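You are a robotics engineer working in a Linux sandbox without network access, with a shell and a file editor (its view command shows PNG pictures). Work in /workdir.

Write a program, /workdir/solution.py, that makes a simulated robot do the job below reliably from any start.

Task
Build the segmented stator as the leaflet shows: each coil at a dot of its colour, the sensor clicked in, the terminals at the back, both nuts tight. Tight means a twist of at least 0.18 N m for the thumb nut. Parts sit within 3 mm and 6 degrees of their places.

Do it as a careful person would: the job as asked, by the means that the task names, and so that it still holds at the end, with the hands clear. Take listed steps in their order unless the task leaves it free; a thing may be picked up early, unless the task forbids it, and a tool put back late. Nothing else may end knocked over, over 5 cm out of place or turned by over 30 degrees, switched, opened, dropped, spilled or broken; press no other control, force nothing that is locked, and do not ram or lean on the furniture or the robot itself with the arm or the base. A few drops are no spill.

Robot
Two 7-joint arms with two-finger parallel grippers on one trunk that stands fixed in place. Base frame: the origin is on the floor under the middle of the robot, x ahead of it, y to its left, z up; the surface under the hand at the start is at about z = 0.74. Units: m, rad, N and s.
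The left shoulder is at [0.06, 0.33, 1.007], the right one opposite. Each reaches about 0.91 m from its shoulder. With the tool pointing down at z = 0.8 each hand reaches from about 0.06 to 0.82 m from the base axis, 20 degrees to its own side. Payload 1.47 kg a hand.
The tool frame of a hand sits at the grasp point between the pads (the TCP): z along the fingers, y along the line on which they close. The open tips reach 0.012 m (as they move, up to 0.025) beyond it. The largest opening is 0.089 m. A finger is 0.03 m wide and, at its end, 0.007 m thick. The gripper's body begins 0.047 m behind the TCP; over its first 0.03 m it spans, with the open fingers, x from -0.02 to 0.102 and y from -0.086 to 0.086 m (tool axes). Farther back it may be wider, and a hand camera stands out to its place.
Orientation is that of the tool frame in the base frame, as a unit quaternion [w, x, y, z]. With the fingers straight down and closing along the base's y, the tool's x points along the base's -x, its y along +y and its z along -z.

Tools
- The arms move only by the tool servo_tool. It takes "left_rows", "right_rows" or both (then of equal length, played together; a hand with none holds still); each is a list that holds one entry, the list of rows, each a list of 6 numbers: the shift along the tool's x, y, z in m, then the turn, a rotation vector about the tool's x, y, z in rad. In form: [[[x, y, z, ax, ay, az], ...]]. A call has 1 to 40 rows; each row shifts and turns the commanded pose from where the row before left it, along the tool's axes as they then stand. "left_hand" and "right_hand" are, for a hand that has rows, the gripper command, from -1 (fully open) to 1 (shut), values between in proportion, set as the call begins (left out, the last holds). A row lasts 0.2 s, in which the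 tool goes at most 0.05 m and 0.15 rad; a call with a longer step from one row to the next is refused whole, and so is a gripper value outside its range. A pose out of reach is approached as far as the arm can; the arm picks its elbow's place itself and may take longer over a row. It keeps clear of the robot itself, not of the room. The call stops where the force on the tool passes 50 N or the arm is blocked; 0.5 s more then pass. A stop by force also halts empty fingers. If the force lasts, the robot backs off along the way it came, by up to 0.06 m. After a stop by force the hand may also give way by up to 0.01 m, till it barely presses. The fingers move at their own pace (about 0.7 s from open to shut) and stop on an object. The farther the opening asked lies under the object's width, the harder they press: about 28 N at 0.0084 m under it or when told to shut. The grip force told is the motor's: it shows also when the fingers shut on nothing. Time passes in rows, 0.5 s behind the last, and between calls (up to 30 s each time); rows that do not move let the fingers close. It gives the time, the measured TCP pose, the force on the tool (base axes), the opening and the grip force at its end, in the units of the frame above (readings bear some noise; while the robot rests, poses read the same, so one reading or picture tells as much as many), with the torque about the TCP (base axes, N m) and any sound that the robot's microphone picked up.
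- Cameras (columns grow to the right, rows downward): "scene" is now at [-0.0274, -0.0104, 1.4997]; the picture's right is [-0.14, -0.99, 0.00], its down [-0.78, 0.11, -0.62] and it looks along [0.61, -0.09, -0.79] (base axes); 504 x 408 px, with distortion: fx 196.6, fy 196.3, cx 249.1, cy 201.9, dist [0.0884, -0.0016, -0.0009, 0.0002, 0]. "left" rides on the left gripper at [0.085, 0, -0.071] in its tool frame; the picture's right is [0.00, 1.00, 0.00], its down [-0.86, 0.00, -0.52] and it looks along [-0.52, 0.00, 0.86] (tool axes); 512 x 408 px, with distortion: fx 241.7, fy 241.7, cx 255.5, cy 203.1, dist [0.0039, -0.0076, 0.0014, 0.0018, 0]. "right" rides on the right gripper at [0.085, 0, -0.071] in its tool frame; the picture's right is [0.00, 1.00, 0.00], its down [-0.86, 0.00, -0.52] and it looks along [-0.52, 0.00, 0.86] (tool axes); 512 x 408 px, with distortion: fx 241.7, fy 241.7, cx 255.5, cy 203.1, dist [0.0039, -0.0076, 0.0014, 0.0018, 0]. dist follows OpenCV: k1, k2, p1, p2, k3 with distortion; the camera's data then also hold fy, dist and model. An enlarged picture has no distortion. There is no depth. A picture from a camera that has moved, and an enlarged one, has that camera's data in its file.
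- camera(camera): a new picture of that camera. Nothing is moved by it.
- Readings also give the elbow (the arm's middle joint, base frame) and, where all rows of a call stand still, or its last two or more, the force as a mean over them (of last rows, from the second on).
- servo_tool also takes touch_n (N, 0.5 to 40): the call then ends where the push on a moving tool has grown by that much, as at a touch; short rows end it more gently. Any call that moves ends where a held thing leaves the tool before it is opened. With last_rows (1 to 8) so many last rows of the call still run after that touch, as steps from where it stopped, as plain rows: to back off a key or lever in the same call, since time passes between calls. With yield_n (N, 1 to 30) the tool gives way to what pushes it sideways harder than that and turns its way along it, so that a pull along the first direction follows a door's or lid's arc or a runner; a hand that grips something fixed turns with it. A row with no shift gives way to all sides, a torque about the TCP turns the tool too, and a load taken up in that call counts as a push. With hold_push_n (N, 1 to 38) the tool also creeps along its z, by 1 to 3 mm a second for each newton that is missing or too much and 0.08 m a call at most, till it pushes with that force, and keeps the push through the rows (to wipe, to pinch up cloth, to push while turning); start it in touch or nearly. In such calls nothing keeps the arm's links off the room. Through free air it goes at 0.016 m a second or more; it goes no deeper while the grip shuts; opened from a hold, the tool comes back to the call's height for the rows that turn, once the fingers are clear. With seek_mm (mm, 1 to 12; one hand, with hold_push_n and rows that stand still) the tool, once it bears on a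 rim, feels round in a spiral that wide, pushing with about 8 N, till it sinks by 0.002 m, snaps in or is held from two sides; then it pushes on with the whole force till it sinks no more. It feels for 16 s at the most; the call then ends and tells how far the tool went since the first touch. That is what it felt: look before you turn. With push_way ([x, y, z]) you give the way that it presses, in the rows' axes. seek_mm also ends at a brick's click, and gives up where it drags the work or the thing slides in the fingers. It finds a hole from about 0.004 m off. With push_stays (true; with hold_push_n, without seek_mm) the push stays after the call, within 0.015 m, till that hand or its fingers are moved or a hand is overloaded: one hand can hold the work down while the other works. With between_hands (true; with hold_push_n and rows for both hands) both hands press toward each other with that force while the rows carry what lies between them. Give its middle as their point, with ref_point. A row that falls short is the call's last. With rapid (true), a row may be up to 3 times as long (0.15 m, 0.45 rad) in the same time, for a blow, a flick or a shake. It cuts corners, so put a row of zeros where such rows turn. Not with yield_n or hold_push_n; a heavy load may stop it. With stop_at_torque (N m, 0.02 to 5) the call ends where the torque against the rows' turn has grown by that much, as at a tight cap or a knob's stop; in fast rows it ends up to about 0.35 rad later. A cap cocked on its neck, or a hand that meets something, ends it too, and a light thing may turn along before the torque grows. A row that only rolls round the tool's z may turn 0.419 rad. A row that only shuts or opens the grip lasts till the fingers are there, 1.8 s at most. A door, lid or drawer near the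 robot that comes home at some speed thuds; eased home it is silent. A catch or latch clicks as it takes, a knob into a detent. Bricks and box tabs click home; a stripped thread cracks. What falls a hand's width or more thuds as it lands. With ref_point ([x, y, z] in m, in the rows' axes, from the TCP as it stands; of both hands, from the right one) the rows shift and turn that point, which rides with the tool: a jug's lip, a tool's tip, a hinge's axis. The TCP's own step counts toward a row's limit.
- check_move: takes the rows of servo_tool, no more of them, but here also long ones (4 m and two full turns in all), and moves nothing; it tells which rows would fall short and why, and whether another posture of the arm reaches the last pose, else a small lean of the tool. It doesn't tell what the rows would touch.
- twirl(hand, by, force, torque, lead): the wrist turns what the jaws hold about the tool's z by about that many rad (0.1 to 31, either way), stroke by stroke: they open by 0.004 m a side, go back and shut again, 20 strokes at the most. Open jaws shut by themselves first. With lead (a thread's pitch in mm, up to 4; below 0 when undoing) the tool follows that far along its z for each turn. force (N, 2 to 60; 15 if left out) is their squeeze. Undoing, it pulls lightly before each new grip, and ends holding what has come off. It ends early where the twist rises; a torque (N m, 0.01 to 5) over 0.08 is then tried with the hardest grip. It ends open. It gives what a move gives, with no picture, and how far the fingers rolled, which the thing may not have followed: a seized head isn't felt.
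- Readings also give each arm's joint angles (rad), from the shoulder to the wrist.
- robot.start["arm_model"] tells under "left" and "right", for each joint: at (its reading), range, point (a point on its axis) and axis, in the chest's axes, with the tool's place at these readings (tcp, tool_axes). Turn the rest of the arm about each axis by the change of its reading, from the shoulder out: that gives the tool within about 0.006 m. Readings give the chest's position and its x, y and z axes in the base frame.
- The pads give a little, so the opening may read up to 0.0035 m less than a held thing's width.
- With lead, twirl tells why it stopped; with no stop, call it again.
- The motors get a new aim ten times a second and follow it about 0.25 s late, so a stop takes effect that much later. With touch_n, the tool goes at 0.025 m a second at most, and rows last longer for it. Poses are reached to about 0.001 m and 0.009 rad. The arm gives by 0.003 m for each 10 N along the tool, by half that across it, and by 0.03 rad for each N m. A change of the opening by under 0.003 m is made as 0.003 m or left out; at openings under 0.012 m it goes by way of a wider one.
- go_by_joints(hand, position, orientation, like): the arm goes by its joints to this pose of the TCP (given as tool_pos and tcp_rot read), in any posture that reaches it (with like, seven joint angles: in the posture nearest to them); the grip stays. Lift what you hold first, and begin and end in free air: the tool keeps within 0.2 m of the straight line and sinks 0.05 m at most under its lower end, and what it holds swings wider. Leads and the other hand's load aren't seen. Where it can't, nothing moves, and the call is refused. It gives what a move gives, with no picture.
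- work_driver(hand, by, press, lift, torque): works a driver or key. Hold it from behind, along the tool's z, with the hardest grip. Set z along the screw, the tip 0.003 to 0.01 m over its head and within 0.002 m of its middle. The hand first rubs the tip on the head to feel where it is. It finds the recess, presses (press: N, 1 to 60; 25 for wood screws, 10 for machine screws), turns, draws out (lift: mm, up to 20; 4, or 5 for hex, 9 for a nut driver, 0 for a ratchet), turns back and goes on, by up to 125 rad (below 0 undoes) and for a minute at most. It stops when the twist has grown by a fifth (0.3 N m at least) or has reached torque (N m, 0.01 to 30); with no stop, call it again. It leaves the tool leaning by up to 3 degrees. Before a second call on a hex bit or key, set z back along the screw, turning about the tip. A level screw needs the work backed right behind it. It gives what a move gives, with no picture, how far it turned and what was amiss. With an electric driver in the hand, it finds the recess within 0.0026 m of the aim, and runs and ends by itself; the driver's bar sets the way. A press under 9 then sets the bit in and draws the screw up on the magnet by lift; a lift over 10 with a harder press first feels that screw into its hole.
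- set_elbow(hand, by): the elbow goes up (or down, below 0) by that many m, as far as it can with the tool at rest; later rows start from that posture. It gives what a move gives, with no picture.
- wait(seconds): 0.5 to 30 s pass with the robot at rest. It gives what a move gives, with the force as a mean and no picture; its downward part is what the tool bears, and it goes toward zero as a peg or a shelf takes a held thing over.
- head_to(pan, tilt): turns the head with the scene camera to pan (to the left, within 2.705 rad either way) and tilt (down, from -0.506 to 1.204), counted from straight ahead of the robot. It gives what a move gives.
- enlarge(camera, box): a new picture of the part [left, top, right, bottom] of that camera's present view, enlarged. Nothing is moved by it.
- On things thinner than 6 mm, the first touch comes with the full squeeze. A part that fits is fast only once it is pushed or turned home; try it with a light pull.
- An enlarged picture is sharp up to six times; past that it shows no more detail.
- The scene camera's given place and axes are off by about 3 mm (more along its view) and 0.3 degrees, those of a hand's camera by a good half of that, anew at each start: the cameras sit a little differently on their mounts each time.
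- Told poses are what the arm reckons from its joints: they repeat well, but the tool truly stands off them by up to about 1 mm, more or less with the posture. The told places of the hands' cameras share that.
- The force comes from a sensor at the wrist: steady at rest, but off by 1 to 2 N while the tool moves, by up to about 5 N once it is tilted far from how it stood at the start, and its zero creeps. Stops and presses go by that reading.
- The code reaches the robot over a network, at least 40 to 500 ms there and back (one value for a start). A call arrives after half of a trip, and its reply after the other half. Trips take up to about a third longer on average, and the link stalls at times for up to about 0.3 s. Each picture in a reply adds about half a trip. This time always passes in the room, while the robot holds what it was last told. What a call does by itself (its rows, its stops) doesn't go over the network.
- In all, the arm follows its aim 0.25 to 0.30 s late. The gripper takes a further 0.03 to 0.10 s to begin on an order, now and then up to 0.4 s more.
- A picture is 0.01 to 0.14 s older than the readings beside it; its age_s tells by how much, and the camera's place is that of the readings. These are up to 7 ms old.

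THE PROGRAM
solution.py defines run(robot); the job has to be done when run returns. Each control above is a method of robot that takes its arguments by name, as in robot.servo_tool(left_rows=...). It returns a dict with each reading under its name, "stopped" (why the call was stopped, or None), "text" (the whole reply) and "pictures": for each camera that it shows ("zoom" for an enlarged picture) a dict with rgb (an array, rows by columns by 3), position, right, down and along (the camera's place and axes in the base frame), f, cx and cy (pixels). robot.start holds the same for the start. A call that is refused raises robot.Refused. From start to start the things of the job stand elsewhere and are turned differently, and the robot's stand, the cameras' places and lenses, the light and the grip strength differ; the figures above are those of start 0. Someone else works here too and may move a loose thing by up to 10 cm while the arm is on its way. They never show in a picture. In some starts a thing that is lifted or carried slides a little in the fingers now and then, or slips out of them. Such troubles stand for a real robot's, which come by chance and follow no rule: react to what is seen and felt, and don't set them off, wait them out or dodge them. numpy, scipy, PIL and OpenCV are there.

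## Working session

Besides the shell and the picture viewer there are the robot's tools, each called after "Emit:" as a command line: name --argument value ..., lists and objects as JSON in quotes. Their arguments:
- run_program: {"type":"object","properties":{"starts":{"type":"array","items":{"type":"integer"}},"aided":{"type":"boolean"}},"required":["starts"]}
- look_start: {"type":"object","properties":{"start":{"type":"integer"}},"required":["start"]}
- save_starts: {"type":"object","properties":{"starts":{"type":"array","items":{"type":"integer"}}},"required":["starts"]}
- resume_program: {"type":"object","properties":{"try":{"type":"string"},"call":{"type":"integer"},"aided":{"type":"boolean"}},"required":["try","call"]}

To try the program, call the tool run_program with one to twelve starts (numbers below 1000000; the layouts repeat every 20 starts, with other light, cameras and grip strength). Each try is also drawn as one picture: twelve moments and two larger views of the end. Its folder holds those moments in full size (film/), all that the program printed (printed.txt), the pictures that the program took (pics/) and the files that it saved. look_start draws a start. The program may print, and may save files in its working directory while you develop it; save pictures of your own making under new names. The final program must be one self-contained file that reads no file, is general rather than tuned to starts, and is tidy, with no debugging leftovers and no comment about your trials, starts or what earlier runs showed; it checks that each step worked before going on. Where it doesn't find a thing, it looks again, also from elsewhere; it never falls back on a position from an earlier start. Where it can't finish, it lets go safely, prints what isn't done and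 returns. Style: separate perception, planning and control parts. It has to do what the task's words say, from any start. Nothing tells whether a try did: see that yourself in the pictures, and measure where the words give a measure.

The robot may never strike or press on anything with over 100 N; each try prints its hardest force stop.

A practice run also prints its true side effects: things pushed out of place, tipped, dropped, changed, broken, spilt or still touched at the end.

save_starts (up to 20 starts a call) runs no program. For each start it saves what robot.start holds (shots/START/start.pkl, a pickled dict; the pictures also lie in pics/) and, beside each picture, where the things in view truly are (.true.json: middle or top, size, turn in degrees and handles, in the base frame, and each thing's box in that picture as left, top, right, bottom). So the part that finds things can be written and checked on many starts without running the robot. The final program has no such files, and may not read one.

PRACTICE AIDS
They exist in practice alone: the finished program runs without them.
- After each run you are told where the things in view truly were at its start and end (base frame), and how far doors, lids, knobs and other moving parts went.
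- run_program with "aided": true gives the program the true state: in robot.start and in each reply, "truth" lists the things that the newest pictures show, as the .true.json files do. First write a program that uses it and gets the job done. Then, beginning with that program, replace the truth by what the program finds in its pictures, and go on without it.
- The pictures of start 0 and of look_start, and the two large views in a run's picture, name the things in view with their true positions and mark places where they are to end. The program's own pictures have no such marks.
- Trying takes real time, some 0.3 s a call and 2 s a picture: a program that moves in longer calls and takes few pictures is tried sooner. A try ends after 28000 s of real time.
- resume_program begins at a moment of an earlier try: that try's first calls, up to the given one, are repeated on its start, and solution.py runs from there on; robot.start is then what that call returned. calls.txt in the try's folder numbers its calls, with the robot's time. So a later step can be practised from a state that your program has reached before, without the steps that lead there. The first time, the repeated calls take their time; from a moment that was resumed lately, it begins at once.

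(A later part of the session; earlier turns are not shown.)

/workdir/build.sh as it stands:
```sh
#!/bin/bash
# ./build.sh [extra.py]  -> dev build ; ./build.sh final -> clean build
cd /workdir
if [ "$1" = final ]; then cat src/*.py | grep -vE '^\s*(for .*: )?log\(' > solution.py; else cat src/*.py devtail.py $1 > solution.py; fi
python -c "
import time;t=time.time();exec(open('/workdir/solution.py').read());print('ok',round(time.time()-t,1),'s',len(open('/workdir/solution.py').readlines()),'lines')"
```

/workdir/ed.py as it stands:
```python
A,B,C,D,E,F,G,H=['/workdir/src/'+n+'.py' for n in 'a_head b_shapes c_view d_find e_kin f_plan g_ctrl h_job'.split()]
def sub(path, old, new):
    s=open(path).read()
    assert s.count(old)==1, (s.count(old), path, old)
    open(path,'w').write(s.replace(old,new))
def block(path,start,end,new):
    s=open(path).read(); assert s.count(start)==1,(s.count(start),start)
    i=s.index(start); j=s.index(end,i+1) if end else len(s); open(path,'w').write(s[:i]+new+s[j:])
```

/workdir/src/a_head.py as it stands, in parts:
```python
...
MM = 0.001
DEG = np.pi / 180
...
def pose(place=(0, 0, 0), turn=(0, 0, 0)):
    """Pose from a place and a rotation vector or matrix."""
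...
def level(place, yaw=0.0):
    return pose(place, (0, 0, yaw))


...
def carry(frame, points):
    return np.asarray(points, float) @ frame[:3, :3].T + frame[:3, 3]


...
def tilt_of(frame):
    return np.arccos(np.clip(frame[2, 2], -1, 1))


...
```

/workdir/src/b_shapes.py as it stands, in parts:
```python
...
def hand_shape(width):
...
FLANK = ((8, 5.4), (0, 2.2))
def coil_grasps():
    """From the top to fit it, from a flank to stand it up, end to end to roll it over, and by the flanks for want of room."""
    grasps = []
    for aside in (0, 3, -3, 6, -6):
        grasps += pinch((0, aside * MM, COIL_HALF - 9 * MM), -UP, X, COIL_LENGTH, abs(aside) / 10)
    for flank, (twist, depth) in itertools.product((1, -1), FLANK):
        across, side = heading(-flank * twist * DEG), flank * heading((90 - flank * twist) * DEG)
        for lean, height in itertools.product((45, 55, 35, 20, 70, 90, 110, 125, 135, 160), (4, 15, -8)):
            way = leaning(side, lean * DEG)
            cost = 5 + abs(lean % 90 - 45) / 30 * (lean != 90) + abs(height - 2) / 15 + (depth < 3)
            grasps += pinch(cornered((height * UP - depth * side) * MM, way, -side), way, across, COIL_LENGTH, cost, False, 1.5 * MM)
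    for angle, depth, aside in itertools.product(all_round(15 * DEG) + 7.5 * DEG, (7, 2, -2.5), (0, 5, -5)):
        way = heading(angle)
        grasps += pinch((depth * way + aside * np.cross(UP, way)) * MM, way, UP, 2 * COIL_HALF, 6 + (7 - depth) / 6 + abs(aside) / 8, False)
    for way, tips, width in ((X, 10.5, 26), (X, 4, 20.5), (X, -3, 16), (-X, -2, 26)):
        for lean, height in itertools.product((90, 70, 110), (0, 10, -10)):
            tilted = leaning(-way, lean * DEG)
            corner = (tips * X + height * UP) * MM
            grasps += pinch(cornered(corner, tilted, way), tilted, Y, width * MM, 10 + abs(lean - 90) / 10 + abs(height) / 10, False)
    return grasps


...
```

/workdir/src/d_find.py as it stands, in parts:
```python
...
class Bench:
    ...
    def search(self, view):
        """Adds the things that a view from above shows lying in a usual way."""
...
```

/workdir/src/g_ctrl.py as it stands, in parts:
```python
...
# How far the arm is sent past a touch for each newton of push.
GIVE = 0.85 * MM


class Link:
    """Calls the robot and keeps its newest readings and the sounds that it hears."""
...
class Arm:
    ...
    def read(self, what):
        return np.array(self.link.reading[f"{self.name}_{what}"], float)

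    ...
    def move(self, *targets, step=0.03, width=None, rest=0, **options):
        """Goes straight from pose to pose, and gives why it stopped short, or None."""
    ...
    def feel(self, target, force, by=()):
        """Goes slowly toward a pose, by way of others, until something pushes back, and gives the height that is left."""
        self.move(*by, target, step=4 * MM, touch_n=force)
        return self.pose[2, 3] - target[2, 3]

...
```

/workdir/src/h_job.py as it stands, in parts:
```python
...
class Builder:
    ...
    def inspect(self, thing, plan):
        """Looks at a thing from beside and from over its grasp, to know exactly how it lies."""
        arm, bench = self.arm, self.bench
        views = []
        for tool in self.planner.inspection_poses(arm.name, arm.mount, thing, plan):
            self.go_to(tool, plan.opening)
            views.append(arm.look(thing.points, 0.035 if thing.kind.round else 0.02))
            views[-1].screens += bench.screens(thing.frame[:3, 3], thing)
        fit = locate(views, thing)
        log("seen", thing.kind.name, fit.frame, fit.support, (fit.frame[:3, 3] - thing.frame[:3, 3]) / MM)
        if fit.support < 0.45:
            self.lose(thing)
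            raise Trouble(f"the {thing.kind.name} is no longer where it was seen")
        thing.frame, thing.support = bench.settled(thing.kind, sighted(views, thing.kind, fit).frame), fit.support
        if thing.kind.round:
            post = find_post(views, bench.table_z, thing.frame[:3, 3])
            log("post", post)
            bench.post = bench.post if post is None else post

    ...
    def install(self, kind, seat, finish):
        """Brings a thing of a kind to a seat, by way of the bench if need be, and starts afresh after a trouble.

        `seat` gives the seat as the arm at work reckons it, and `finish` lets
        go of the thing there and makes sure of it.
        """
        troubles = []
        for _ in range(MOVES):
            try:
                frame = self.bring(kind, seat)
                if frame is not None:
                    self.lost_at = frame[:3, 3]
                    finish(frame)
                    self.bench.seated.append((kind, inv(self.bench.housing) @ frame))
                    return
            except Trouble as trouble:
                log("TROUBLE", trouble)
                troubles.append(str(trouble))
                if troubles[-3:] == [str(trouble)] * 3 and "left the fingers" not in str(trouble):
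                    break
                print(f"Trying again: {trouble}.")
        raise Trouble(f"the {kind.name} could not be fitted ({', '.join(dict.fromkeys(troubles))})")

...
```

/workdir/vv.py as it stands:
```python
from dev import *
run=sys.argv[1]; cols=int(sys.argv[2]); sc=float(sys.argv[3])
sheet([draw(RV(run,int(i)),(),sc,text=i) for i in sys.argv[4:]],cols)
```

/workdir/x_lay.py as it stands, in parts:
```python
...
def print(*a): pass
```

Emit:
run_program --starts '[102,111]' --aided true

```text
start 102: the program ran to its end; ended at 1430 s after 618 calls; force stops 0; side effects: none; picture: runs/024_start102/film.png
truly, at the start (base frame, m): red coil segment middle [0.412, 0.385, 0.77], turned -7.0 degrees; red coil segment middle [0.405, 0.328, 0.77], turned -4.0 degrees; yellow coil segment middle [0.467, 0.378, 0.77], turned -10.0 degrees; yellow coil segment middle [0.46, 0.321, 0.77], turned -7.0 degrees; blue coil segment middle [0.523, 0.372, 0.77], turned -13.0 degrees; blue coil segment middle [0.516, 0.314, 0.77], turned -10.0 degrees; red coil segment middle [0.398, 0.27, 0.77], turned -1.0 degrees; red coil segment middle [0.391, 0.213, 0.77], turned 2.0 degrees; yellow coil segment middle [0.453, 0.263, 0.77], turned -4.0 degrees; yellow coil segment middle [0.446, 0.206, 0.77], turned -1.0 degrees; blue coil segment middle [0.509, 0.257, 0.77], turned -7.0 degrees; blue coil segment middle [0.502, 0.199, 0.77], turned -4.0 degrees; black bus ring middle [0.428, -0.241, 0.756], turned -93.0 degrees; red bus ring middle [0.405, -0.504, 0.762], turned -136.0 degrees; yellow bus ring middle [0.681, -0.222, 0.763], turned -13.0 degrees; blue bus ring middle [0.632, -0.464, 0.763], turned -25.0 degrees
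truly, at the end (base frame, m): red coil segment middle [0.623, -0.038, 0.778], turned -45.0 degrees; red coil segment middle [0.605, -0.048, 0.778], turned -75.0 degrees; yellow coil segment middle [0.467, 0.376, 0.77], turned -10.0 degrees; yellow coil segment middle [0.461, 0.319, 0.77], turned -7.0 degrees; blue coil segment middle [0.523, 0.37, 0.77], turned -13.0 degrees; blue coil segment middle [0.516, 0.312, 0.77], turned -10.0 degrees; red coil segment middle [0.567, 0.019, 0.778], turned 135.0 degrees; red coil segment middle [0.585, 0.029, 0.778], turned 104.0 degrees; yellow coil segment middle [0.556, 0.001, 0.778], turned 166.0 degrees; yellow coil segment middle [0.634, 0.0, 0.778], turned 15.0 degrees; blue coil segment middle [0.51, 0.255, 0.77], turned -7.0 degrees; blue coil segment middle [0.503, 0.197, 0.77], turned -4.0 degrees; black bus ring middle [0.426, -0.242, 0.756], turned -93.0 degrees; red bus ring middle [0.405, -0.504, 0.762], turned -136.0 degrees; yellow bus ring middle [0.681, -0.221, 0.763], turned -14.0 degrees; blue bus ring middle [0.631, -0.464, 0.763], turned -25.0 degrees
failed: []

start 111: the program crashed; ended at 460 s after 212 calls; force stops 0; side effects: none; picture: runs/024_start111/film.png
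truly, at the start (base frame, m): red coil segment middle [0.246, 0.224, 0.77], turned 5.0 degrees; red coil segment middle [0.251, 0.166, 0.77], turned 8.0 degrees; yellow coil segment middle [0.302, 0.228, 0.77], turned 2.0 degrees; yellow coil segment middle [0.307, 0.171, 0.77], turned 5.0 degrees; blue coil segment middle [0.358, 0.233, 0.77], turned -1.0 degrees; blue coil segment middle [0.362, 0.175, 0.77], turned 2.0 degrees; red coil segment middle [0.255, 0.108, 0.77], turned 11.0 degrees; red coil segment middle [0.26, 0.05, 0.77], turned 14.0 degrees; yellow coil segment middle [0.311, 0.113, 0.77], turned 8.0 degrees; yellow coil segment middle [0.316, 0.055, 0.77], turned 11.0 degrees; blue coil segment middle [0.367, 0.117, 0.77], turned 5.0 degrees; blue coil segment middle [0.372, 0.059, 0.77], turned 8.0 degrees; black bus ring middle [0.344, -0.375, 0.756], turned -98.0 degrees; red bus ring middle [0.262, -0.595, 0.762], turned 137.0 degrees; yellow bus ring middle [0.528, -0.375, 0.768], turned -88.0 degrees; blue bus ring middle [0.544, -0.654, 0.763], turned 67.0 degrees
truly, at the end (base frame, m): red coil segment middle [0.246, 0.224, 0.77], turned 5.0 degrees; red coil segment middle [0.417, -0.132, 0.778], turned 135.0 degrees; yellow coil segment middle [0.302, 0.228, 0.77], turned 2.0 degrees; yellow coil segment middle [0.307, 0.171, 0.77], turned 5.0 degrees; blue coil segment middle [0.358, 0.233, 0.77], turned -1.0 degrees; blue coil segment middle [0.362, 0.175, 0.77], turned 2.0 degrees; red coil segment middle [0.28, -0.148, 0.755], turned -25.0 degrees; red coil segment middle [0.435, -0.121, 0.778], turned 105.0 degrees; yellow coil segment middle [0.311, 0.113, 0.77], turned 8.0 degrees; yellow coil segment middle [0.316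, 0.055, 0.77], turned 11.0 degrees; blue coil segment middle [0.367, 0.117, 0.77], turned 5.0 degrees; blue coil segment middle [0.372, 0.059, 0.77], turned 8.0 degrees; black bus ring middle [0.344, -0.375, 0.756], turned -98.0 degrees; red bus ring middle [0.262, -0.595, 0.762], turned 137.0 degrees; yellow bus ring middle [0.528, -0.375, 0.768], turned -88.0 degrees; blue bus ring middle [0.544, -0.654, 0.763], turned 67.0 degrees
Traceback (most recent call last):
  File "solution.py", line 2322, in run
    topple(b,kind,way); f()
    ~~~~~~^^^^^^^^^^^^
  File "solution.py", line 2307, in topple
    b.use(plan.arm); b.inspect(th,plan); b.grip(th,plan); b.lay_down(plan.seat)
          ^^^^^^^^
AttributeError: 'NoneType' object has no attribute 'arm'
```

```bash
cd /workdir; grep -E "DROP|TROUBLE|found|grip|seen|held|STATE| put " runs/024_start102/log.txt | cut -c1-150 | sed -e 's/ \[[-0-9., ]*\] \[[-0-9., ]*$//' | awk '/DROP/{p=1} /STATE/{p=0} p' | head -90; echo; grep -E "DROP|TROUBLE|found|grip|seen|held|STATE| put " runs/024_start111/log.txt | cut -c1-130 | awk '/DROP/{p=1} /STATE/{p=0} p'
```

```text
[145 c78 v25] DROP toppled [0.0, 1.0, 0.0] <[475.0, 110.0, 766.2] y0.0 t0.0>
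[176 c95 v33] found red coil <[450.4, 136.0, 752.0] y-75.6 t89.7> 0.7339 [0.447, 0.158, 0.7622]
[209 c100 v35] seen red coil <[450.0, 136.1, 751.5] y-75.0 t89.6> 0.8399 [-0.37, 0.05, -0.83]
[224 c104 v35] grip red coil left 6.83 8.52 left 1.36 width 52.10 [0.3, 0.3, 4.1] [0.45, 0.3, -0.03, 2.24, 0.13, 0.72, 0.56]
[231 c108 v36] held 0.69 [-0.57, -0.0, 1.1] [0.08, 0.69, 0.61] 52.10 [1.27, 0.95, -0.08, 1.46, -1.11, 1.34, 2.38]
[234 c110 v36] put [0.0, 0.0] height 2.50 left 0.01 [0.0, -0.3, -2.2] [0.15, 0.25]
[248 c116 v38] seen red coil <[474.7, -119.8, 749.1] y-131.7 t88.7> 0.8048 [-0.29, 0.2, -0.98]
[264 c120 v38] grip red coil left 5.13 5.13 left 1.11 width 24.80 [0.1, 0.6, 1.0] [-0.09, 0.89, 0.94, 2.2, 0.4, -0.34, -0.99]
[274 c125 v39] held 0.7480 [-0.17, 0.05, 0.62] [-0.1, 0.67, 1.13] 24.30 [0.87, 0.68, 0.28, 1.72, -1.18, 1.09, -0.9]
[277 c127 v39] put [0.0, 0.0] height 0.00 left 1.23 [-0.2, 0.0, -1.7] [-0.76, 0.43]
[287 c135 v41] seen red coil <[474.3, -119.6, 765.2] y116.3 t0.1> 0.8867 [-0.65, 0.43, -1.0]
[295 c140 v41] grip red coil left 0.60 0.60 left 0.8031 width 24.00 [0.4, -0.2, 0.3] [0.47, 0.7, 0.45, 1.6, -0.36, 0.93, -1.63]
[302 c145 v42] held 0.7905 [0.0683, -0.6581, 0.7766] [0.44, -0.04, -0.28] 24.00 [0.13, 0.55, 0.49, 1.59, -0.28, 1.07, -2.17]
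[307 c147 v42] put [0.0, 0.0] height 0.00 left 1.51 [2.1, -3.2, 0.2] [-0.31, 0.39]
[349 c173 v45] DROP toppled [1.0, 0.0, 0.0] <[475.0, -120.0, 766.2] y-30.0 t0.0>
[381 c190 v53] found red coil <[495.2, -133.5, 751.7] y-29.1 t90.0> 0.7321 [0.513, -0.146, 0.7622]
[419 c195 v55] seen red coil <[495.8, -133.7, 751.7] y-28.9 t89.8> 0.7273 [0.58, -0.15, -0.52]
[440 c199 v55] grip red coil left 7.58 8.08 left 0.46 width 52.10 [-0.2, -0.5, -0.6] [1.13, 1.18, -0.15, 0.87, -0.51, 1.48, -0.95]
[449 c203 v56] held 0.7912 [-0.99, -0.25, 1.81] [-0.47, -0.03, -0.13] 52.10 [1.53, 1.32, -0.81, 1.2, -0.48, 1.01, 2.02]
[452 c205 v56] put [0.0, 0.0] height 3.00 left 13.48 [-0.1, 0.1, 0.0] [0.86, -0.43]
[474 c214 v58] seen red coil <[572.2, -131.3, 749.5] y11.3 t89.8> 0.08 [-2.83, -1.28, -0.58]
[474 c214 v58] TROUBLE the red coil is no longer where it was seen
[504 c231 v66] found red coil <[561.1, -138.9, 749.1] y-7.4 t89.8> 0.8486 [0.561, -0.116, 0.76]
[536 c236 v68] seen red coil <[561.2, -138.7, 749.3] y-7.4 t89.9> 0.8386 [0.14, 0.18, -0.66]
[550 c240 v68] grip red coil right 5.97 5.97 left -0.81 width 24.80 [0.1, 0.2, 0.0] [0.56, 0.48, -0.1, 2.04, -0.6, 0.64, -0.77]
[561 c245 v69] held 0.7163 [-0.56, 0.9, 1.2] [0.66, -0.18, -1.05] 24.80 [-0.02, 1.24, 0.32, 0.96, 0.34, 2.01, -2.52]
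[564 c247 v69] put [0.0, 0.0] height 0.00 left 2.62 [-0.9, -0.2, -0.9] [0.56, 1.08]
[577 c253 v71] seen red coil <[475.8, -123.7, 765.6] y62.3 t0.1> 0.8876 [0.77, 1.27, -0.43]
[584 c257 v71] grip red coil right 0.00 1.25 left 0.20 width 24.00 [0.1, 0.1, 0.1] [0.5, 0.23, -0.04, 2.26, 0.01, 0.65, 0.94]
[590 c261 v72] held 0.7372 [0.28, 0.71, 0.64] [-0.02, 0.11, 0.14] 24.00 [0.51, 0.56, 0.12, 1.5, -0.07, 1.08, -0.14]
[594 c263 v72] put [0.0, 0.0] height 9.00 left -0.36 [0.7, -1.8, -1.3] [-0.23, -0.46]
[640 c291 v75] DROP toppled [-0.0, -1.0, -0.0] <[475.0, -125.0, 766.0] y-60.0 t0.0>
[670 c308 v83] found red coil <[445.9, -130.9, 750.0] y-59.4 t89.8> 0.7911 [0.469, -0.131, 0.7582]
[706 c313 v85] seen red coil <[445.5, -130.6, 749.3] y-58.6 t88.9> 0.8704 [-0.36, 0.26, -0.79]
[722 c317 v85] grip red coil left 5.13 5.13 left 1.36 width 24.80 [-0.6, 0.4, 0.1] [1.35, 0.62, -0.34, 1.96, -1.19, 0.54, 2.44]
[730 c321 v86] held 0.70 [-0.63, -0.06, 1.08] [-0.69, -0.17, 0.06] 24.80 [0.2, 0.63, -0.2, 1.79, 1.03, 1.15, 0.8]
[734 c323 v86] put [0.0, 0.0] height 0.00 left 0.8795 [0.1, 0.4, -0.3] [-0.29, 0.36]
[743 c330 v88] seen red coil <[590.3, 145.8, 765.7] y-2.0 t0.1> 0.8575 [0.25, 0.81, -0.51]
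[750 c334 v88] grip red coil left 0.60 0.60 left 0.8153 width 24.00 [0.1, 0.0, 0.3] [0.6, 0.51, -0.3, 1.85, 0.21, 0.81, 1.72]
[758 c339 v89] held 0.65 [-0.1958, -0.3692, 0.7626] [-0.22, 0.91, -0.26] 24.00 [0.62, 0.78, -0.04, 1.13, 0.03, 1.24, 0.85]
[763 c341 v89] put [0.0, 0.0] height 0.00 left 1.16 [-0.1, 0.2, -0.4] [-0.59, -0.05]
[802 c367 v92] DROP toppled [-1.0, -0.0, -0.0] <[590.0, 145.0, 766.2] y-30.0 t0.0>
[834 c384 v100] found red coil <[561.6, 161.9, 765.8] y-29.9 t0.1> 0.8511 [0.568, 0.159, 0.7882]
[850 c388 v102] seen red coil <[561.2, 161.6, 765.8] y-29.8 t0.1> 0.8501 [-0.39, -0.24, -0.42]
[857 c392 v102] grip red coil left 0.00 1.25 left -0.61 width 24.00 [-0.3, 0.1, 0.2] [0.31, 0.41, 0.02, 1.99, -0.01, 0.74, 1.38]
[862 c396 v103] held 0.7483 [-0.0127, -0.4622, 0.8926] [-0.21, 0.15, 0.08] 24.00 [0.52, 0.8, 0.1, 1.1, -0.08, 1.24, 1.4]
[867 c398 v103] put [0.0, 0.0] height 9.00 left -0.20 [0.0, -0.1, -1.3] [-0.57, 0.09]
[905 c424 v106] DROP toppled [1.0, 0.0, 0.0] <[470.0, 115.0, 766.2] y0.0 t0.0>
[935 c441 v114] found yellow coil <[504.2, 116.5, 752.0] y7.4 t90.0> 0.7482 [0.528, 0.117, 0.7622]
[969 c445 v116] seen yellow coil <[504.3, 116.6, 751.0] y7.2 t89.6> 0.7557 [0.07, 0.11, -1.21]
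[989 c449 v116] grip yellow coil left 6.00 6.00 left 0.7545 width 52.10 [0.1, -0.3, 0.0] [0.49, 0.45, 0.02, 2.04, -0.26, 0.76, 2.34]
[1001 c453 v117] held 0.7833 [-1.54, -0.48, 2.37] [-0.09, 1.33, -0.33] 52.10 [-0.16, 0.63, 0.52, 1.8, -0.24, 0.83, -1.64]
[1004 c455 v117] put [0.0, 0.0] height 0.00 left -0.31 [0.1, -0.1, -1.2] [0.11, -0.09]
[1031 c461 v119] seen yellow coil <[589.8, 139.3, 751.2] y146.4 t89.7> 0.7931 [-0.25, -0.71, -0.99]
[1061 c464 v119] TROUBLE the fingers met something 7 mm over their place at the yellow coil
[1082 c471 v121] seen yellow coil <[588.9, 138.8, 751.9] y146.0 t89.7> 0.7694 [-0.88, -0.53, -0.36]
[1099 c475 v121] grip yellow coil left 6.83 8.19 left -1.59 width 52.10 [-0.4, 0.3, 0.5] [-0.04, 0.77, 0.22, 1.58, 0.44, 1.09, 0.91]
[1109 c480 v122] held 0.7368 [-0.59, -0.25, 1.55] [0.01, -0.66, 0.28] 52.10 [0.9, 0.91, 0.01, 1.51, -0.62, 1.77, 2.71]
[1112 c482 v122] put [0.0, 0.0] height 3.50 left 12.01 [-0.4, -1.0, -2.8] [0.69, 0.08]
[1129 c489 v124] seen yellow coil <[427.8, 121.3, 750.0] y73.7 t90.0> 0.00 [-2.2, 1.3, 0.0]
[1129 c489 v124] TROUBLE the yellow coil is no longer where it was seen
[1156 c505 v132] found yellow coil <[431.1, 87.3, 749.7] y-73.1 t89.7> 0.8025 [0.408, 0.082, 0.7582]
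[1190 c510 v134] seen yellow coil <[431.1, 87.5, 749.1] y-73.0 t89.9> 0.8697 [0.02, 0.2, -1.02]
[1205 c515 v134] grip yellow coil left 5.13 5.13 left 0.12 width 24.80 [-0.8, -0.1, 0.6] [0.54, 0.18, 0.11, 2.58, -2.37, 0.5, -0.14]
[1215 c519 v135] held 0.8739 [-0.31, -0.86, 1.28] [-0.5, 0.4, 1.41] 24.80 [0.14, 0.45, 0.52, 2.68, 0.17, -0.73, -0.32]
[1218 c521 v135] put [0.0, 0.0] height 0.00 left 0.31 [-0.4, 0.7, -0.3] [0.21, 0.07]
[1228 c527 v137] seen yellow coil <[474.1, 30.3, 765.5] y59.9 t0.2> 0.8667 [-0.9, 0.26, -0.7]
[1235 c531 v137] grip yellow coil left 0.00 0.00 left 0.07 width 24.00 [-0.1, -0.1, 0.7] [0.67, 0.36, -0.05, 2.07, 0.02, 0.72, 0.09]
[1240 c535 v138] held 0.8248 [0.41, -0.28, 0.22] [-0.4, -0.36, 0.14] 24.00 [0.48, 0.74, 0.06, 1.21, -0.05, 1.19, -0.76]
[1246 c537 v138] put [0.0, 0.0] height 0.00 left 0.7442 [-0.1, 0.5, 1.2] [0.53, -0.18]
[1285 c563 v141] DROP toppled [0.0, 1.0, 0.0] <[475.0, 30.0, 766.2] y-30.0 t0.0>
[1316 c580 v149] found yellow coil <[481.8, 55.7, 749.6] y-29.6 t89.7> 0.8071 [0.491, 0.078, 0.7602]
[1354 c585 v151] seen yellow coil <[482.1, 55.9, 749.0] y-29.9 t89.0> 0.8092 [0.21, 0.22, -1.2]
[1373 c589 v151] grip yellow coil left 5.13 5.13 left 1.14 width 24.30 [0.1, 0.7, 1.1] [0.1, 0.42, 0.24, 2.25, 1.31, 0.67, -2.67]
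[1381 c593 v152] held 0.7899 [-0.45, -0.84, 1.21] [0.43, 0.57, -0.67] 24.30 [0.83, 0.55, 0.2, 1.92, -1.05, 1.1, -0.77]
[1384 c595 v152] put [0.0, 0.0] height 0.00 left 1.08 [-0.4, -0.2, -1.8] [0.49, -0.86]
[1395 c602 v154] seen yellow coil <[475.1, -10.4, 765.1] y-58.1 t0.2> 0.8832 [0.07, -0.4, -1.08]
[1406 c606 v154] grip yellow coil left 0.00 1.25 left -0.51 width 24.00 [-0.4, 0.0, 0.4] [0.69, 0.43, -0.0, 1.95, -0.0, 0.76, 1.25]
[1414 c610 v155] held 0.7877 [-0.72, -0.34, 0.52] [-0.05, -0.49, 0.02] 24.00 [0.31, 0.52, 0.34, 1.6, -0.2, 1.05, -1.11]
[1418 c612 v155] put [0.0, 0.0] height 10.00 left 0.01 [-0.1, -0.3, -0.9] [-0.18, -0.0]

[144 c78 v25] DROP toppled [0.0, 1.0, 0.0] <[235.0, -115.0, 766.0] y0.0 t0.0>
[175 c95 v33] found red coil <[223.3, -80.3, 749.6] y1.0 t89.6> 0.8059 [0.237, -0.099, 0.756]
[206 c100 v35] seen red coil <[223.0, -79.8, 749.0] y-0.0 t88.9> 0.8178 [-0.23, 0.5, -1.04]
[221 c104 v35] grip red coil left 5.13 5.13 left 1.02 width 24.80 [0.5, 0.5, 0.7] [1.28, 0.18, -0.06, 2.57, -2.83, 0.39, 2.72]
[231 c108 v36] held 0.63 [0.29, -0.42, 1.3] [0.69, 0.03, -0.84] 24.40 [0.91, 0.44, -0.04, 2.08, 1.04, 0.98, 0.77]
[234 c110 v36] put [0.0, 0.0] height 0.00 left 1.08 [1.1, 1.1, -1.0] [0.2, 0.25]
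[248 c116 v38] seen red coil <[245.9, -144.5, 765.3] y122.1 t0.1> 0.8522 [0.85, 0.55, -0.75]
[254 c120 v38] grip red coil left 0.60 0.60 left 0.16 width 24.00 [0.4, 0.0, 0.3] [1.09, 0.36, 0.12, 2.07, -0.06, 0.72, -1.33]
[259 c124 v39] held 0.7034 [-0.04, -0.37, 0.69] [0.42, 0.06, -0.1] 24.00 [0.84, 0.45, 0.06, 1.67, -0.04, 1.02, -1.97]
[264 c126 v39] put [0.0, 0.0] height 0.00 left 0.28 [-0.1, -0.4, -0.2] [0.86, 0.75]
[303 c152 v42] DROP toppled [1.0, 0.0, 0.0] <[245.0, -145.0, 766.0] y0.0 t0.0>
[333 c169 v50] found red coil <[277.9, -145.8, 754.6] y-2.0 t82.9> 0.66 [0.299, -0.145, 0.766]
[366 c173 v52] seen red coil <[277.9, -146.1, 754.6] y-1.6 t83.0> 0.7940 [0.0, -0.26, -0.49]
[380 c176 v52] TROUBLE the fingers met something 6 mm over their place at the red coil
[390 c181 v54] seen red coil <[279.2, -148.0, 754.4] y-4.9 t82.9> 0.7231 [1.32, -1.96, -0.63]
[404 c184 v54] TROUBLE the fingers met something 5 mm over their place at the red coil
[414 c189 v56] seen red coil <[279.3, -147.3, 754.5] y-4.0 t82.6> 0.7629 [0.1, 0.73, -0.59]
[424 c192 v56] TROUBLE the fingers met something 13 mm over their place at the red coil
[434 c198 v58] seen red coil <[250.4, 166.1, 769.6] y7.6 t0.2> 0.8709 [0.67, 0.71, 0.59]
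[440 c202 v58] grip red coil left 0.00 1.25 left 0.47 width 24.00 [0.5, -0.9, 0.4] [0.81, -0.48, -0.12, 2.99, -0.1, 0.63, 2.48]
[450 c206 v59] held 0.7817 [0.02, -0.18, 0.26] [-0.04, -0.13, 0.0] 24.00 [1.07, 0.45, -0.18, 1.68, 0.09, 1.01, -1.5]
[454 c208 v59] put [0.0, 0.0] height 9.00 left -0.04 [0.5, -0.4, -1.3] [-0.22, -0.21]
```

```bash
cd /workdir && cat > t12.py <<'EOF'
from dev import *
import re
def call(run,c):
    T=open(glob.glob('/workdir/runs/%s/texts.txt'%run)[0]).read()
    return re.search(r'== c%d .*?(?=\n== c|\Z)'%c,T,re.S).group(0)
def tool_at(run,c,arm):
    t=call(run,c); g=lambda k: np.array(json.loads(re.search(arm+'_'+k+r': (.*)',t).group(1)))
    return pose(g('tool_pos'),Rotation.from_quat(np.roll(g('tcp_rot'),-1)).as_matrix()),float(g('width')),g('wrist_force'),g('ft_torque'),t
if __name__=='__main__':
  for run,c in (('024_start102',205),('024_start102',464),('024_start102',482),('024_start111',176),('024_start111',184),('024_start111',192)):
    f,w,F,T,t=tool_at(run,c,'left'); cs=hand_shape(round(w,4)).corners; p=carry(f,cs); i=np.argsort(p[:,2])
    print(run,c,t.splitlines()[0][:100]); print('  ',[l for l in t.splitlines() if 'stop' in l.lower()])
    print('  tcp',(f[:3,3]*1000).round(1),'z',f[:3,2].round(2),'x',f[:3,0].round(2),'F',F,'T',T)
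    print('  low',[((cs[j]*1000).round().tolist(),round((p[j,2]-0.74)*1000,1)) for j in i[:3]],'cam',round((p[-8:,2].min()-0.74)*1000,1),'up in tool',f[2,:3].round(3))
EOF
python t12.py; python vv.py 024_start111 3 0.8 51 52 50
```

```text
024_start102 205 == c205 servo_tool {'left_rows': 3, 'touch_n': 5}
   ["stopped in row 2 (left hand): the force on the tool changed by as much as was asked; the commanded pose now lies on the row's line, as far along as the tool got"]
  tcp [ 554.3 -143.4  776.7] z [ 0.8   0.47 -0.37] x [0.31 0.19 0.93] F [-0.1  0.1  0. ] T [-0.04  0.08  0.01]
  low [([-15.0, -33.0, 22.0], np.float64(14.5)), ([-15.0, -26.0, 22.0], np.float64(14.5)), ([-15.0, 26.0, 22.0], np.float64(14.6))] cam 120.4 up in tool [ 0.93   0.002 -0.366]
024_start102 464 == c464 servo_tool {'left_rows': 18, 'touch_n': 4}
   ["stopped in row 16 (left hand): the force on the tool changed by as much as was asked; the commanded pose now lies on the row's line, as far along as the tool got"]
  tcp [603.3 161.5 772.9] z [-0.45 -0.78 -0.44] x [-0.22 -0.38  0.9 ] F [-1.3 -0.2  3.5] T [ 0.32 -0.15  0.1 ]
  low [([-15.0, -38.0, 21.0], np.float64(10.3)), ([-15.0, -31.0, 21.0], np.float64(10.3)), ([-15.0, 31.0, 21.0], np.float64(10.4))] cam 119.4 up in tool [ 0.897  0.001 -0.441]
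024_start102 482 == c482 servo_tool {'left_rows': 3, 'touch_n': 5}
   ["stopped in row 1 (left hand): the force on the tool changed by as much as was asked; the commanded pose now lies on the row's line, as far along as the tool got"]
  tcp [431.  100.8 775.2] z [-0.01  0.92 -0.39] x [0.   0.39 0.92] F [-0.4 -1.  -2.8] T [ 0.3   0.04 -0.03]
  low [([-15.0, 33.0, 22.0], np.float64(12.4)), ([-15.0, 26.0, 22.0], np.float64(12.4)), ([-15.0, -26.0, 22.0], np.float64(12.7))] cam 119.9 up in tool [ 0.919 -0.005 -0.394]
024_start111 176 == c176 servo_tool {'left_rows': 17, 'touch_n': 4}
   ["stopped in row 17 (left hand): the force on the tool changed by as much as was asked; the commanded pose now lies on the row's line, as far along as the tool got"]
  tcp [ 273.8 -125.7  779.7] z [ 0.11 -0.65 -0.75] x [ 0.06  0.76 -0.65] F [1.4 0.1 0. ] T [-0.01  0.16 -0.15]
  low [([15.0, -38.0, 21.0], np.float64(9.7)), ([15.0, -31.0, 21.0], np.float64(10.6)), ([8.0, -44.0, 15.0], np.float64(18.0))] cam 19.5 up in tool [-0.648  0.125 -0.751]
024_start111 184 == c184 servo_tool {'left_rows': 18, 'touch_n': 4}
   ["stopped in row 18 (left hand): the force on the tool changed by as much as was asked; the commanded pose now lies on the row's line, as far along as the tool got"]
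  tcp [ 275.3 -162.7  777.1] z [ 0.13  0.57 -0.81] x [ 0.03 -0.82 -0.57] F [-1.1 -0.7  1.8] T [-0.05 -0.09 -0.09]
  low [([15.0, 38.0, 21.0], np.float64(7.1)), ([15.0, 31.0, 21.0], np.float64(7.9)), ([8.0, 44.0, 15.0], np.float64(15.1))] cam 28.7 up in tool [-0.572 -0.125 -0.81 ]
024_start111 192 == c192 servo_tool {'left_rows': 17, 'touch_n': 4}
   ["stopped in row 16 (left hand): the force on the tool changed by as much as was asked; the commanded pose now lies on the row's line, as far along as the tool got"]
  tcp [ 276.3 -143.6  783.5] z [ 0.12 -0.17 -0.98] x [-0.06 -0.98  0.17] F [ 1.  -0.9  0.9] T [ 0.06  0.11 -0.05]
  low [([-15.0, 38.0, 21.0], np.float64(15.9)), ([-15.0, 31.0, 21.0], np.float64(16.8)), ([15.0, 38.0, 21.0], np.float64(20.9))] cam 116.2 up in tool [ 0.166 -0.13  -0.978]
```

View /workdir/my/a.png

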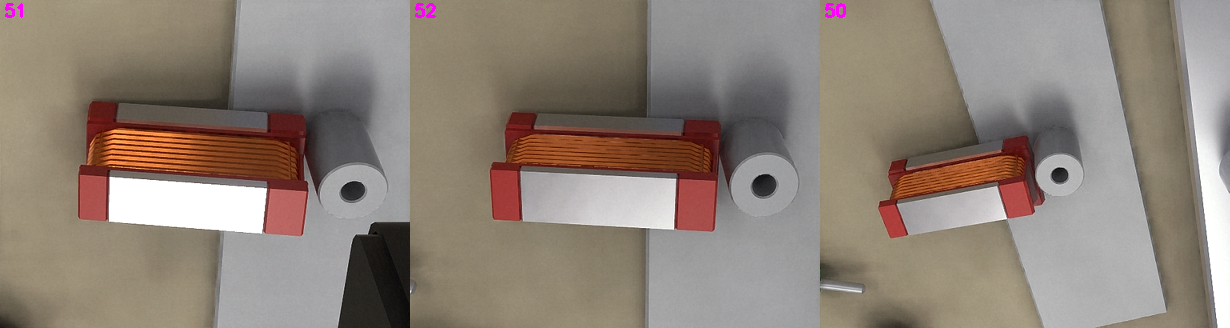

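```bash
cd /workdir && python - <<'EOF'
from ed import *
sub(G,'''        """Goes slowly toward a pose, by way of others, until something pushes back, and gives the height that is left."""
        self.move(*by, target, step=4 * MM, touch_n=force)
''','''        """Goes slowly toward a pose, by way of others, until something pushes back, and gives the height that is left."""
        self.move(*by, target, step=4 * MM, touch_n=force + LEAN_ERROR * (1 - target[2, 2] ** 2))
''')
sub(G,'''GIVE = 0.85 * MM
''','''GIVE = 0.85 * MM
# How far off the wrist's force may read when the hand is level.
LEAN_ERROR = 5
''')
sub(H,'''        if thing.kind.round:
            post =''','''        if thing.kind.round or tilt_of(thing.frame) > 20 * DEG:
            post =''')
sub(H,'''troubles[-3:] == [str(trouble)] * 3''','''troubles[-4:] == [str(trouble)] * 4''')
EOF
sed -i 's/^FLANK = .*$//' src/b_shapes.py && python - <<'EOF'
from ed import *
sub(B,'itertools.product((1, -1), FLANK)','itertools.product((1, -1), ((8, 5.4), (0, 2.2)))')
s=open(B).read()
while '\n\n\n\n' in s: s=s.replace('\n\n\n\n','\n\n\n')
open(B,'w').write(s)
EOF
./build.sh
```

```text
ok 0.7 s 2301 lines
```

Emit:
run_program --starts '[201,206,208,212]'

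```text
start 201: the program ran to its end; ended at 1220 s after 514 calls; force stops 0; side effects: none; picture: runs/025_start201/film.png
truly, at the start (base frame, m): red coil segment middle [0.274, 0.238, 0.77], turned -7.0 degrees; red coil segment middle [0.267, 0.18, 0.77], turned -4.0 degrees; yellow coil segment middle [0.329, 0.231, 0.77], turned -10.0 degrees; yellow coil segment middle [0.322, 0.174, 0.77], turned -7.0 degrees; blue coil segment middle [0.385, 0.224, 0.77], turned -13.0 degrees; blue coil segment middle [0.378, 0.167, 0.77], turned -10.0 degrees; red coil segment middle [0.259, 0.123, 0.77], turned -1.0 degrees; red coil segment middle [0.252, 0.065, 0.77], turned 2.0 degrees; yellow coil segment middle [0.315, 0.116, 0.77], turned -4.0 degrees; yellow coil segment middle [0.308, 0.058, 0.77], turned -1.0 degrees; blue coil segment middle [0.371, 0.109, 0.77], turned -7.0 degrees; blue coil segment middle [0.364, 0.052, 0.77], turned -4.0 degrees; black bus ring middle [0.276, -0.376, 0.756], turned -83.0 degrees; red bus ring middle [0.347, -0.549, 0.768], turned 48.0 degrees; yellow bus ring middle [0.509, -0.217, 0.764], turned -105.0 degrees; blue bus ring middle [0.551, -0.55, 0.763], turned -148.0 degrees
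truly, at the end (base frame, m): red coil segment middle [0.474, -0.138, 0.778], turned -45.0 degrees; red coil segment middle [0.456, -0.148, 0.778], turned -75.0 degrees; yellow coil segment middle [0.484, -0.12, 0.778], turned -15.0 degrees; yellow coil segment middle [0.407, -0.12, 0.778], turned -166.0 degrees; blue coil segment middle [0.435, -0.148, 0.778], turned -106.0 degrees; blue coil segment middle [0.417, -0.138, 0.778], turned -135.0 degrees; red coil segment middle [0.434, -0.071, 0.778], turned 107.0 degrees; yellow coil segment middle [0.483, -0.1, 0.778], turned 15.0 degrees; blue coil segment middle [0.455, -0.071, 0.778], turned 75.0 degrees; blue coil segment middle [0.473, -0.082, 0.778], turned 45.0 degrees; black bus ring middle [0.445, -0.11, 0.806], turned -90.0 degrees; red bus ring middle [0.45, -0.11, 0.823], turned -90.0 degrees; yellow bus ring middle [0.454, -0.11, 0.828], turned -90.0 degrees; blue bus ring middle [0.45, -0.11, 0.833], turned -90.0 degrees; clamp ring middle [0.445, -0.109, 0.827], turned -90.0 degrees; thumb nut middle [0.445, -0.044, 0.838], turned -136.0 degrees
Trying again: the red ring has left the fingers.
Trying again: the grey ring has left the fingers.
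The stator is built.

start 206: the program ran to its end; ended at 1272 s after 563 calls; force stops 0; side effects: none; picture: runs/025_start206/film.png
truly, at the start (base frame, m): red coil segment middle [0.362, 0.204, 0.77], turned -3.0 degrees; red coil segment middle [0.36, 0.146, 0.77], turned 0.0 degrees; yellow coil segment middle [0.418, 0.201, 0.77], turned -6.0 degrees; yellow coil segment middle [0.416, 0.143, 0.77], turned -3.0 degrees; blue coil segment middle [0.474, 0.199, 0.77], turned -9.0 degrees; blue coil segment middle [0.472, 0.141, 0.77], turned -6.0 degrees; red coil segment middle [0.357, 0.088, 0.77], turned 3.0 degrees; red coil segment middle [0.355, 0.03, 0.77], turned 6.0 degrees; yellow coil segment middle [0.413, 0.085, 0.77], turned 0.0 degrees; yellow coil segment middle [0.411, 0.028, 0.77], turned 3.0 degrees; blue coil segment middle [0.469, 0.083, 0.77], turned -3.0 degrees; blue coil segment middle [0.467, 0.025, 0.77], turned 0.0 degrees; black bus ring middle [0.419, -0.368, 0.756], turned -86.0 degrees; red bus ring middle [0.412, -0.59, 0.768], turned 103.0 degrees; yellow bus ring middle [0.628, -0.303, 0.764], turned -95.0 degrees; blue bus ring middle [0.603, -0.627, 0.762], turned 100.0 degrees
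truly, at the end (base frame, m): red coil segment middle [0.574, -0.188, 0.778], turned -45.0 degrees; red coil segment middle [0.556, -0.199, 0.778], turned -74.0 degrees; yellow coil segment middle [0.584, -0.17, 0.778], turned -15.0 degrees; yellow coil segment middle [0.506, -0.17, 0.778], turned -166.0 degrees; blue coil segment middle [0.535, -0.199, 0.778], turned -104.0 degrees; blue coil segment middle [0.517, -0.188, 0.778], turned -135.0 degrees; red coil segment middle [0.517, -0.132, 0.778], turned 135.0 degrees; red coil segment middle [0.534, -0.121, 0.778], turned 104.0 degrees; yellow coil segment middle [0.507, -0.149, 0.778], turned 164.0 degrees; yellow coil segment middle [0.584, -0.149, 0.778], turned 15.0 degrees; blue coil segment middle [0.556, -0.121, 0.778], turned 75.0 degrees; blue coil segment middle [0.573, -0.132, 0.778], turned 45.0 degrees; black bus ring middle [0.546, -0.16, 0.806], turned -90.0 degrees; red bus ring middle [0.551, -0.159, 0.823], turned -90.0 degrees; yellow bus ring middle [0.554, -0.161, 0.828], turned -90.0 degrees; blue bus ring middle [0.549, -0.16, 0.833], turned -90.0 degrees
Trying again: the yellow coil has left the fingers.
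Trying again: the blue coil has left the fingers.
Trying again: the blue ring has left the fingers.
The stator is built.

start 208: the program ran to its end; ended at 2492 s after 1139 calls; force stops 0; side effects: none; picture: runs/025_start208/film.png
truly, at the start (base frame, m): red coil segment middle [0.247, 0.151, 0.77], turned 4.0 degrees; red coil segment middle [0.251, 0.093, 0.77], turned 7.0 degrees; yellow coil segment middle [0.303, 0.155, 0.77], turned 1.0 degrees; yellow coil segment middle [0.307, 0.097, 0.77], turned 4.0 degrees; blue coil segment middle [0.359, 0.16, 0.77], turned -2.0 degrees; blue coil segment middle [0.363, 0.102, 0.77], turned 1.0 degrees; red coil segment middle [0.256, 0.035, 0.77], turned 10.0 degrees; red coil segment middle [0.261, -0.023, 0.77], turned 13.0 degrees; yellow coil segment middle [0.312, 0.04, 0.77], turned 7.0 degrees; yellow coil segment middle [0.316, -0.018, 0.77], turned 10.0 degrees; blue coil segment middle [0.368, 0.044, 0.77], turned 4.0 degrees; blue coil segment middle [0.372, -0.014, 0.77], turned 7.0 degrees; black bus ring middle [0.323, -0.452, 0.756], turned -94.0 degrees; red bus ring middle [0.316, -0.632, 0.768], turned -94.0 degrees; yellow bus ring middle [0.534, -0.451, 0.767], turned 162.0 degrees; blue bus ring middle [0.5, -0.742, 0.762], turned 110.0 degrees
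truly, at the end (base frame, m): red coil segment middle [0.473, -0.238, 0.778], turned -45.0 degrees; yellow coil segment middle [0.484, -0.22, 0.778], turned -15.0 degrees; yellow coil segment middle [0.406, -0.221, 0.778], turned -165.0 degrees; blue coil segment middle [0.435, -0.248, 0.778], turned -104.0 degrees; blue coil segment middle [0.417, -0.239, 0.778], turned -135.0 degrees; red coil segment middle [0.435, -0.172, 0.778], turned 105.0 degrees; yellow coil segment middle [0.406, -0.2, 0.778], turned 164.0 degrees; yellow coil segment middle [0.484, -0.2, 0.778], turned 14.0 degrees; blue coil segment middle [0.455, -0.171, 0.778], turned 74.0 degrees; blue coil segment middle [0.474, -0.182, 0.778], turned 44.0 degrees; black bus ring middle [0.446, -0.209, 0.806], turned 90.0 degrees; red bus ring middle [0.451, -0.209, 0.823], turned -90.0 degrees; yellow bus ring middle [0.455, -0.209, 0.828], turned -90.0 degrees; blue bus ring middle [0.449, -0.209, 0.833], turned -90.0 degrees; clamp ring middle [0.446, -0.21, 0.827], turned -90.0 degrees; thumb nut middle [0.445, -0.144, 0.839], turned 59.0 degrees
  0.887].
Leaving out a view: the left hand did not get to [ 0.217 -0.35   0.891].
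Leaving out a view: the left hand did not get to [ 0.201 -0.355  0.891].
Leaving out a view: the left hand did not get to [ 0.221 -0.345  0.887].
Leaving out a view: the left hand did not get to [ 0.221 -0.232  0.929].
Leaving out a view: the left hand did not get to [ 0.198 -0.345  0.888].
Leaving out a view: the left hand did not get to [ 0.218 -0.346  0.892].
Leaving out a view: the left hand did not get to [ 0.202 -0.351  0.892].
Leaving out a view: the left hand did not get to [ 0.222 -0.341  0.888].
Trying again: no thumb nut was found.
Leaving out a view: the left hand did not get to [ 0.198 -0.348  0.888].
Leaving out a view: the left hand did not get to [ 0.217 -0.349  0.892].
Leaving out a view: the left hand did not get to [ 0.202 -0.354  0.892].
Leaving out a view: the left hand did not get to [ 0.221 -0.344  0.888].
Leaving out a view: the left hand did not get to [ 0.198 -0.35   0.887].
Leaving out a view: the left hand did not get to [ 0.217 -0.351  0.891].
Leaving out a view: the left hand did not get to [ 0.202 -0.356  0.891].
Leaving out a view: the left hand did not get to [ 0.221 -0.346  0.887].
Leaving out a view: the left hand did not get to [ 0.24  -0.196  0.929].
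Leaving out a view: the left hand did not get to [ 0.129 -0.271  0.929].
Leaving out a view: the left hand did not get to [ 0.115 -0.321  0.929].
Leaving out a view: the left hand did not get to [ 0.174 -0.317  0.94 ].
Leaving out a view: the left hand did not get to [ 0.234 -0.302  0.929].
Leaving out a view: the left hand did not get to [ 0.197 -0.351  0.887].
Leaving out a view: the left hand did not get to [ 0.217 -0.352  0.891].
Leaving out a view: the left hand did not get to [ 0.201 -0.357  0.891].
Leaving out a view: the left hand did not get to [ 0.221 -0.347  0.887].
Leaving out a view: the left hand did not get to [ 0.221 -0.232  0.929].
Leaving out a view: the left hand did not get to [ 0.198 -0.345  0.888].
Leaving out a view: the left hand did not get to [ 0.218 -0.346  0.892].
Leaving out a view: the left hand did not get to [ 0.202 -0.351  0.892].
Leaving out a view: the left hand did not get to [ 0.222 -0.341  0.888].
Stopped: the thumb nut could not be fitted (the fingers closed to 0 mm at the thumb nut, the thumb nut is no longer where it was seen, no thumb nut was found).
Not done: right thumb nut, tightening the right nut, tightening the left nut, checking the right nut.

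start 212: the program ran to its end; ended at 671 s after 433 calls; force stops 0; side effects: none; picture: runs/025_start212/film.png
truly, at the start (base frame, m): red coil segment middle [0.354, 0.166, 0.77], turned 0.0 degrees; red coil segment middle [0.354, 0.108, 0.77], turned 3.0 degrees; yellow coil segment middle [0.41, 0.166, 0.77], turned -3.0 degrees; yellow coil segment middle [0.41, 0.108, 0.77], turned 0.0 degrees; blue coil segment middle [0.466, 0.166, 0.77], turned -6.0 degrees; blue coil segment middle [0.466, 0.108, 0.77], turned -3.0 degrees; red coil segment middle [0.353, 0.05, 0.77], turned 6.0 degrees; red coil segment middle [0.353, -0.008, 0.77], turned 9.0 degrees; yellow coil segment middle [0.409, 0.05, 0.77], turned 3.0 degrees; yellow coil segment middle [0.409, -0.008, 0.77], turned 6.0 degrees; blue coil segment middle [0.465, 0.05, 0.77], turned 0.0 degrees; blue coil segment middle [0.465, -0.008, 0.77], turned 3.0 degrees; black bus ring middle [0.414, -0.42, 0.756], turned -102.0 degrees; red bus ring middle [0.335, -0.653, 0.764], turned -73.0 degrees; yellow bus ring middle [0.632, -0.417, 0.764], turned 175.0 degrees; blue bus ring middle [0.572, -0.63, 0.768], turned -148.0 degrees
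truly, at the end (base frame, m): red coil segment middle [0.573, -0.239, 0.778], turned -46.0 degrees; red coil segment middle [0.556, -0.249, 0.778], turned -74.0 degrees; yellow coil segment middle [0.584, -0.22, 0.778], turned -16.0 degrees; yellow coil segment middle [0.507, -0.22, 0.778], turned -165.0 degrees; blue coil segment middle [0.535, -0.249, 0.778], turned -105.0 degrees; blue coil segment middle [0.517, -0.238, 0.778], turned -136.0 degrees; red coil segment middle [0.517, -0.182, 0.778], turned 135.0 degrees; red coil segment middle [0.534, -0.171, 0.778], turned 105.0 degrees; yellow coil segment middle [0.506, -0.199, 0.778], turned 165.0 degrees; yellow coil segment middle [0.584, -0.199, 0.778], turned 15.0 degrees; blue coil segment middle [0.556, -0.171, 0.778], turned 75.0 degrees; blue coil segment middle [0.574, -0.182, 0.778], turned 46.0 degrees; black bus ring middle [0.414, -0.42, 0.756], turned -102.0 degrees; red bus ring middle [0.335, -0.653, 0.764], turned -73.0 degrees; yellow bus ring middle [0.632, -0.417, 0.764], turned 175.0 degrees; blue bus ring middle [0.572, -0.63, 0.768], turned -148.0 degrees
Trying again: the left hand did not get to [ 0.308 -0.185  0.888].
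Trying again: the left hand did not get to [ 0.309 -0.184  0.888].
Trying again: the left hand did not get to [ 0.308 -0.184  0.888].
Trying again: the left hand did not get to [ 0.309 -0.184  0.888].
Trying again: the left hand did not get to [ 0.309 -0.184  0.888].
Trying again: the left hand did not get to [ 0.309 -0.184  0.888].
Trying again: the left hand did not get to [ 0.309 -0.185  0.888].
Trying again: the left hand did not get to [ 0.308 -0.184  0.888].
Trying again: the left hand did not get to [ 0.308 -0.184  0.888].
Trying again: the left hand did not get to [ 0.309 -0.184  0.888].
Trying again: the left hand did not get to [ 0.308 -0.185  0.888].
Trying again: the left hand did not get to [ 0.309 -0.184  0.888].
Trying again: the left hand did not get to [ 0.308 -0.184  0.888].
Trying again: the left hand did not get to [ 0.308 -0.184  0.888].
Trying again: the left hand did not get to [ 0.308 -0.184  0.888].
Trying again: the left hand did not get to [ 0.308 -0.185  0.888].
Trying again: the left hand did not get to [ 0.309 -0.184  0.888].
Trying again: the left hand did not get to [ 0.308 -0.184  0.888].
Trying again: the left hand did not get to [ 0.309 -0.184  0.888].
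Trying again: the left hand did not get to [ 0.308 -0.184  0.888].
Stopped: the sensor could not be fitted (the left hand did not get to [ 0.308 -0.185  0.888], the left hand did not get to [ 0.309 -0.184  0.888], the left hand did not get to [ 0.308 -0.184  0.888], the left hand did not get to [ 0.309 -0.185  0.888]).
Not done: sensor, black ring, red ring, yellow ring, blue ring, grey ring, left thumb nut, right thumb nut, tightening the right nut, tightening the left nut, checking the right nut.
```

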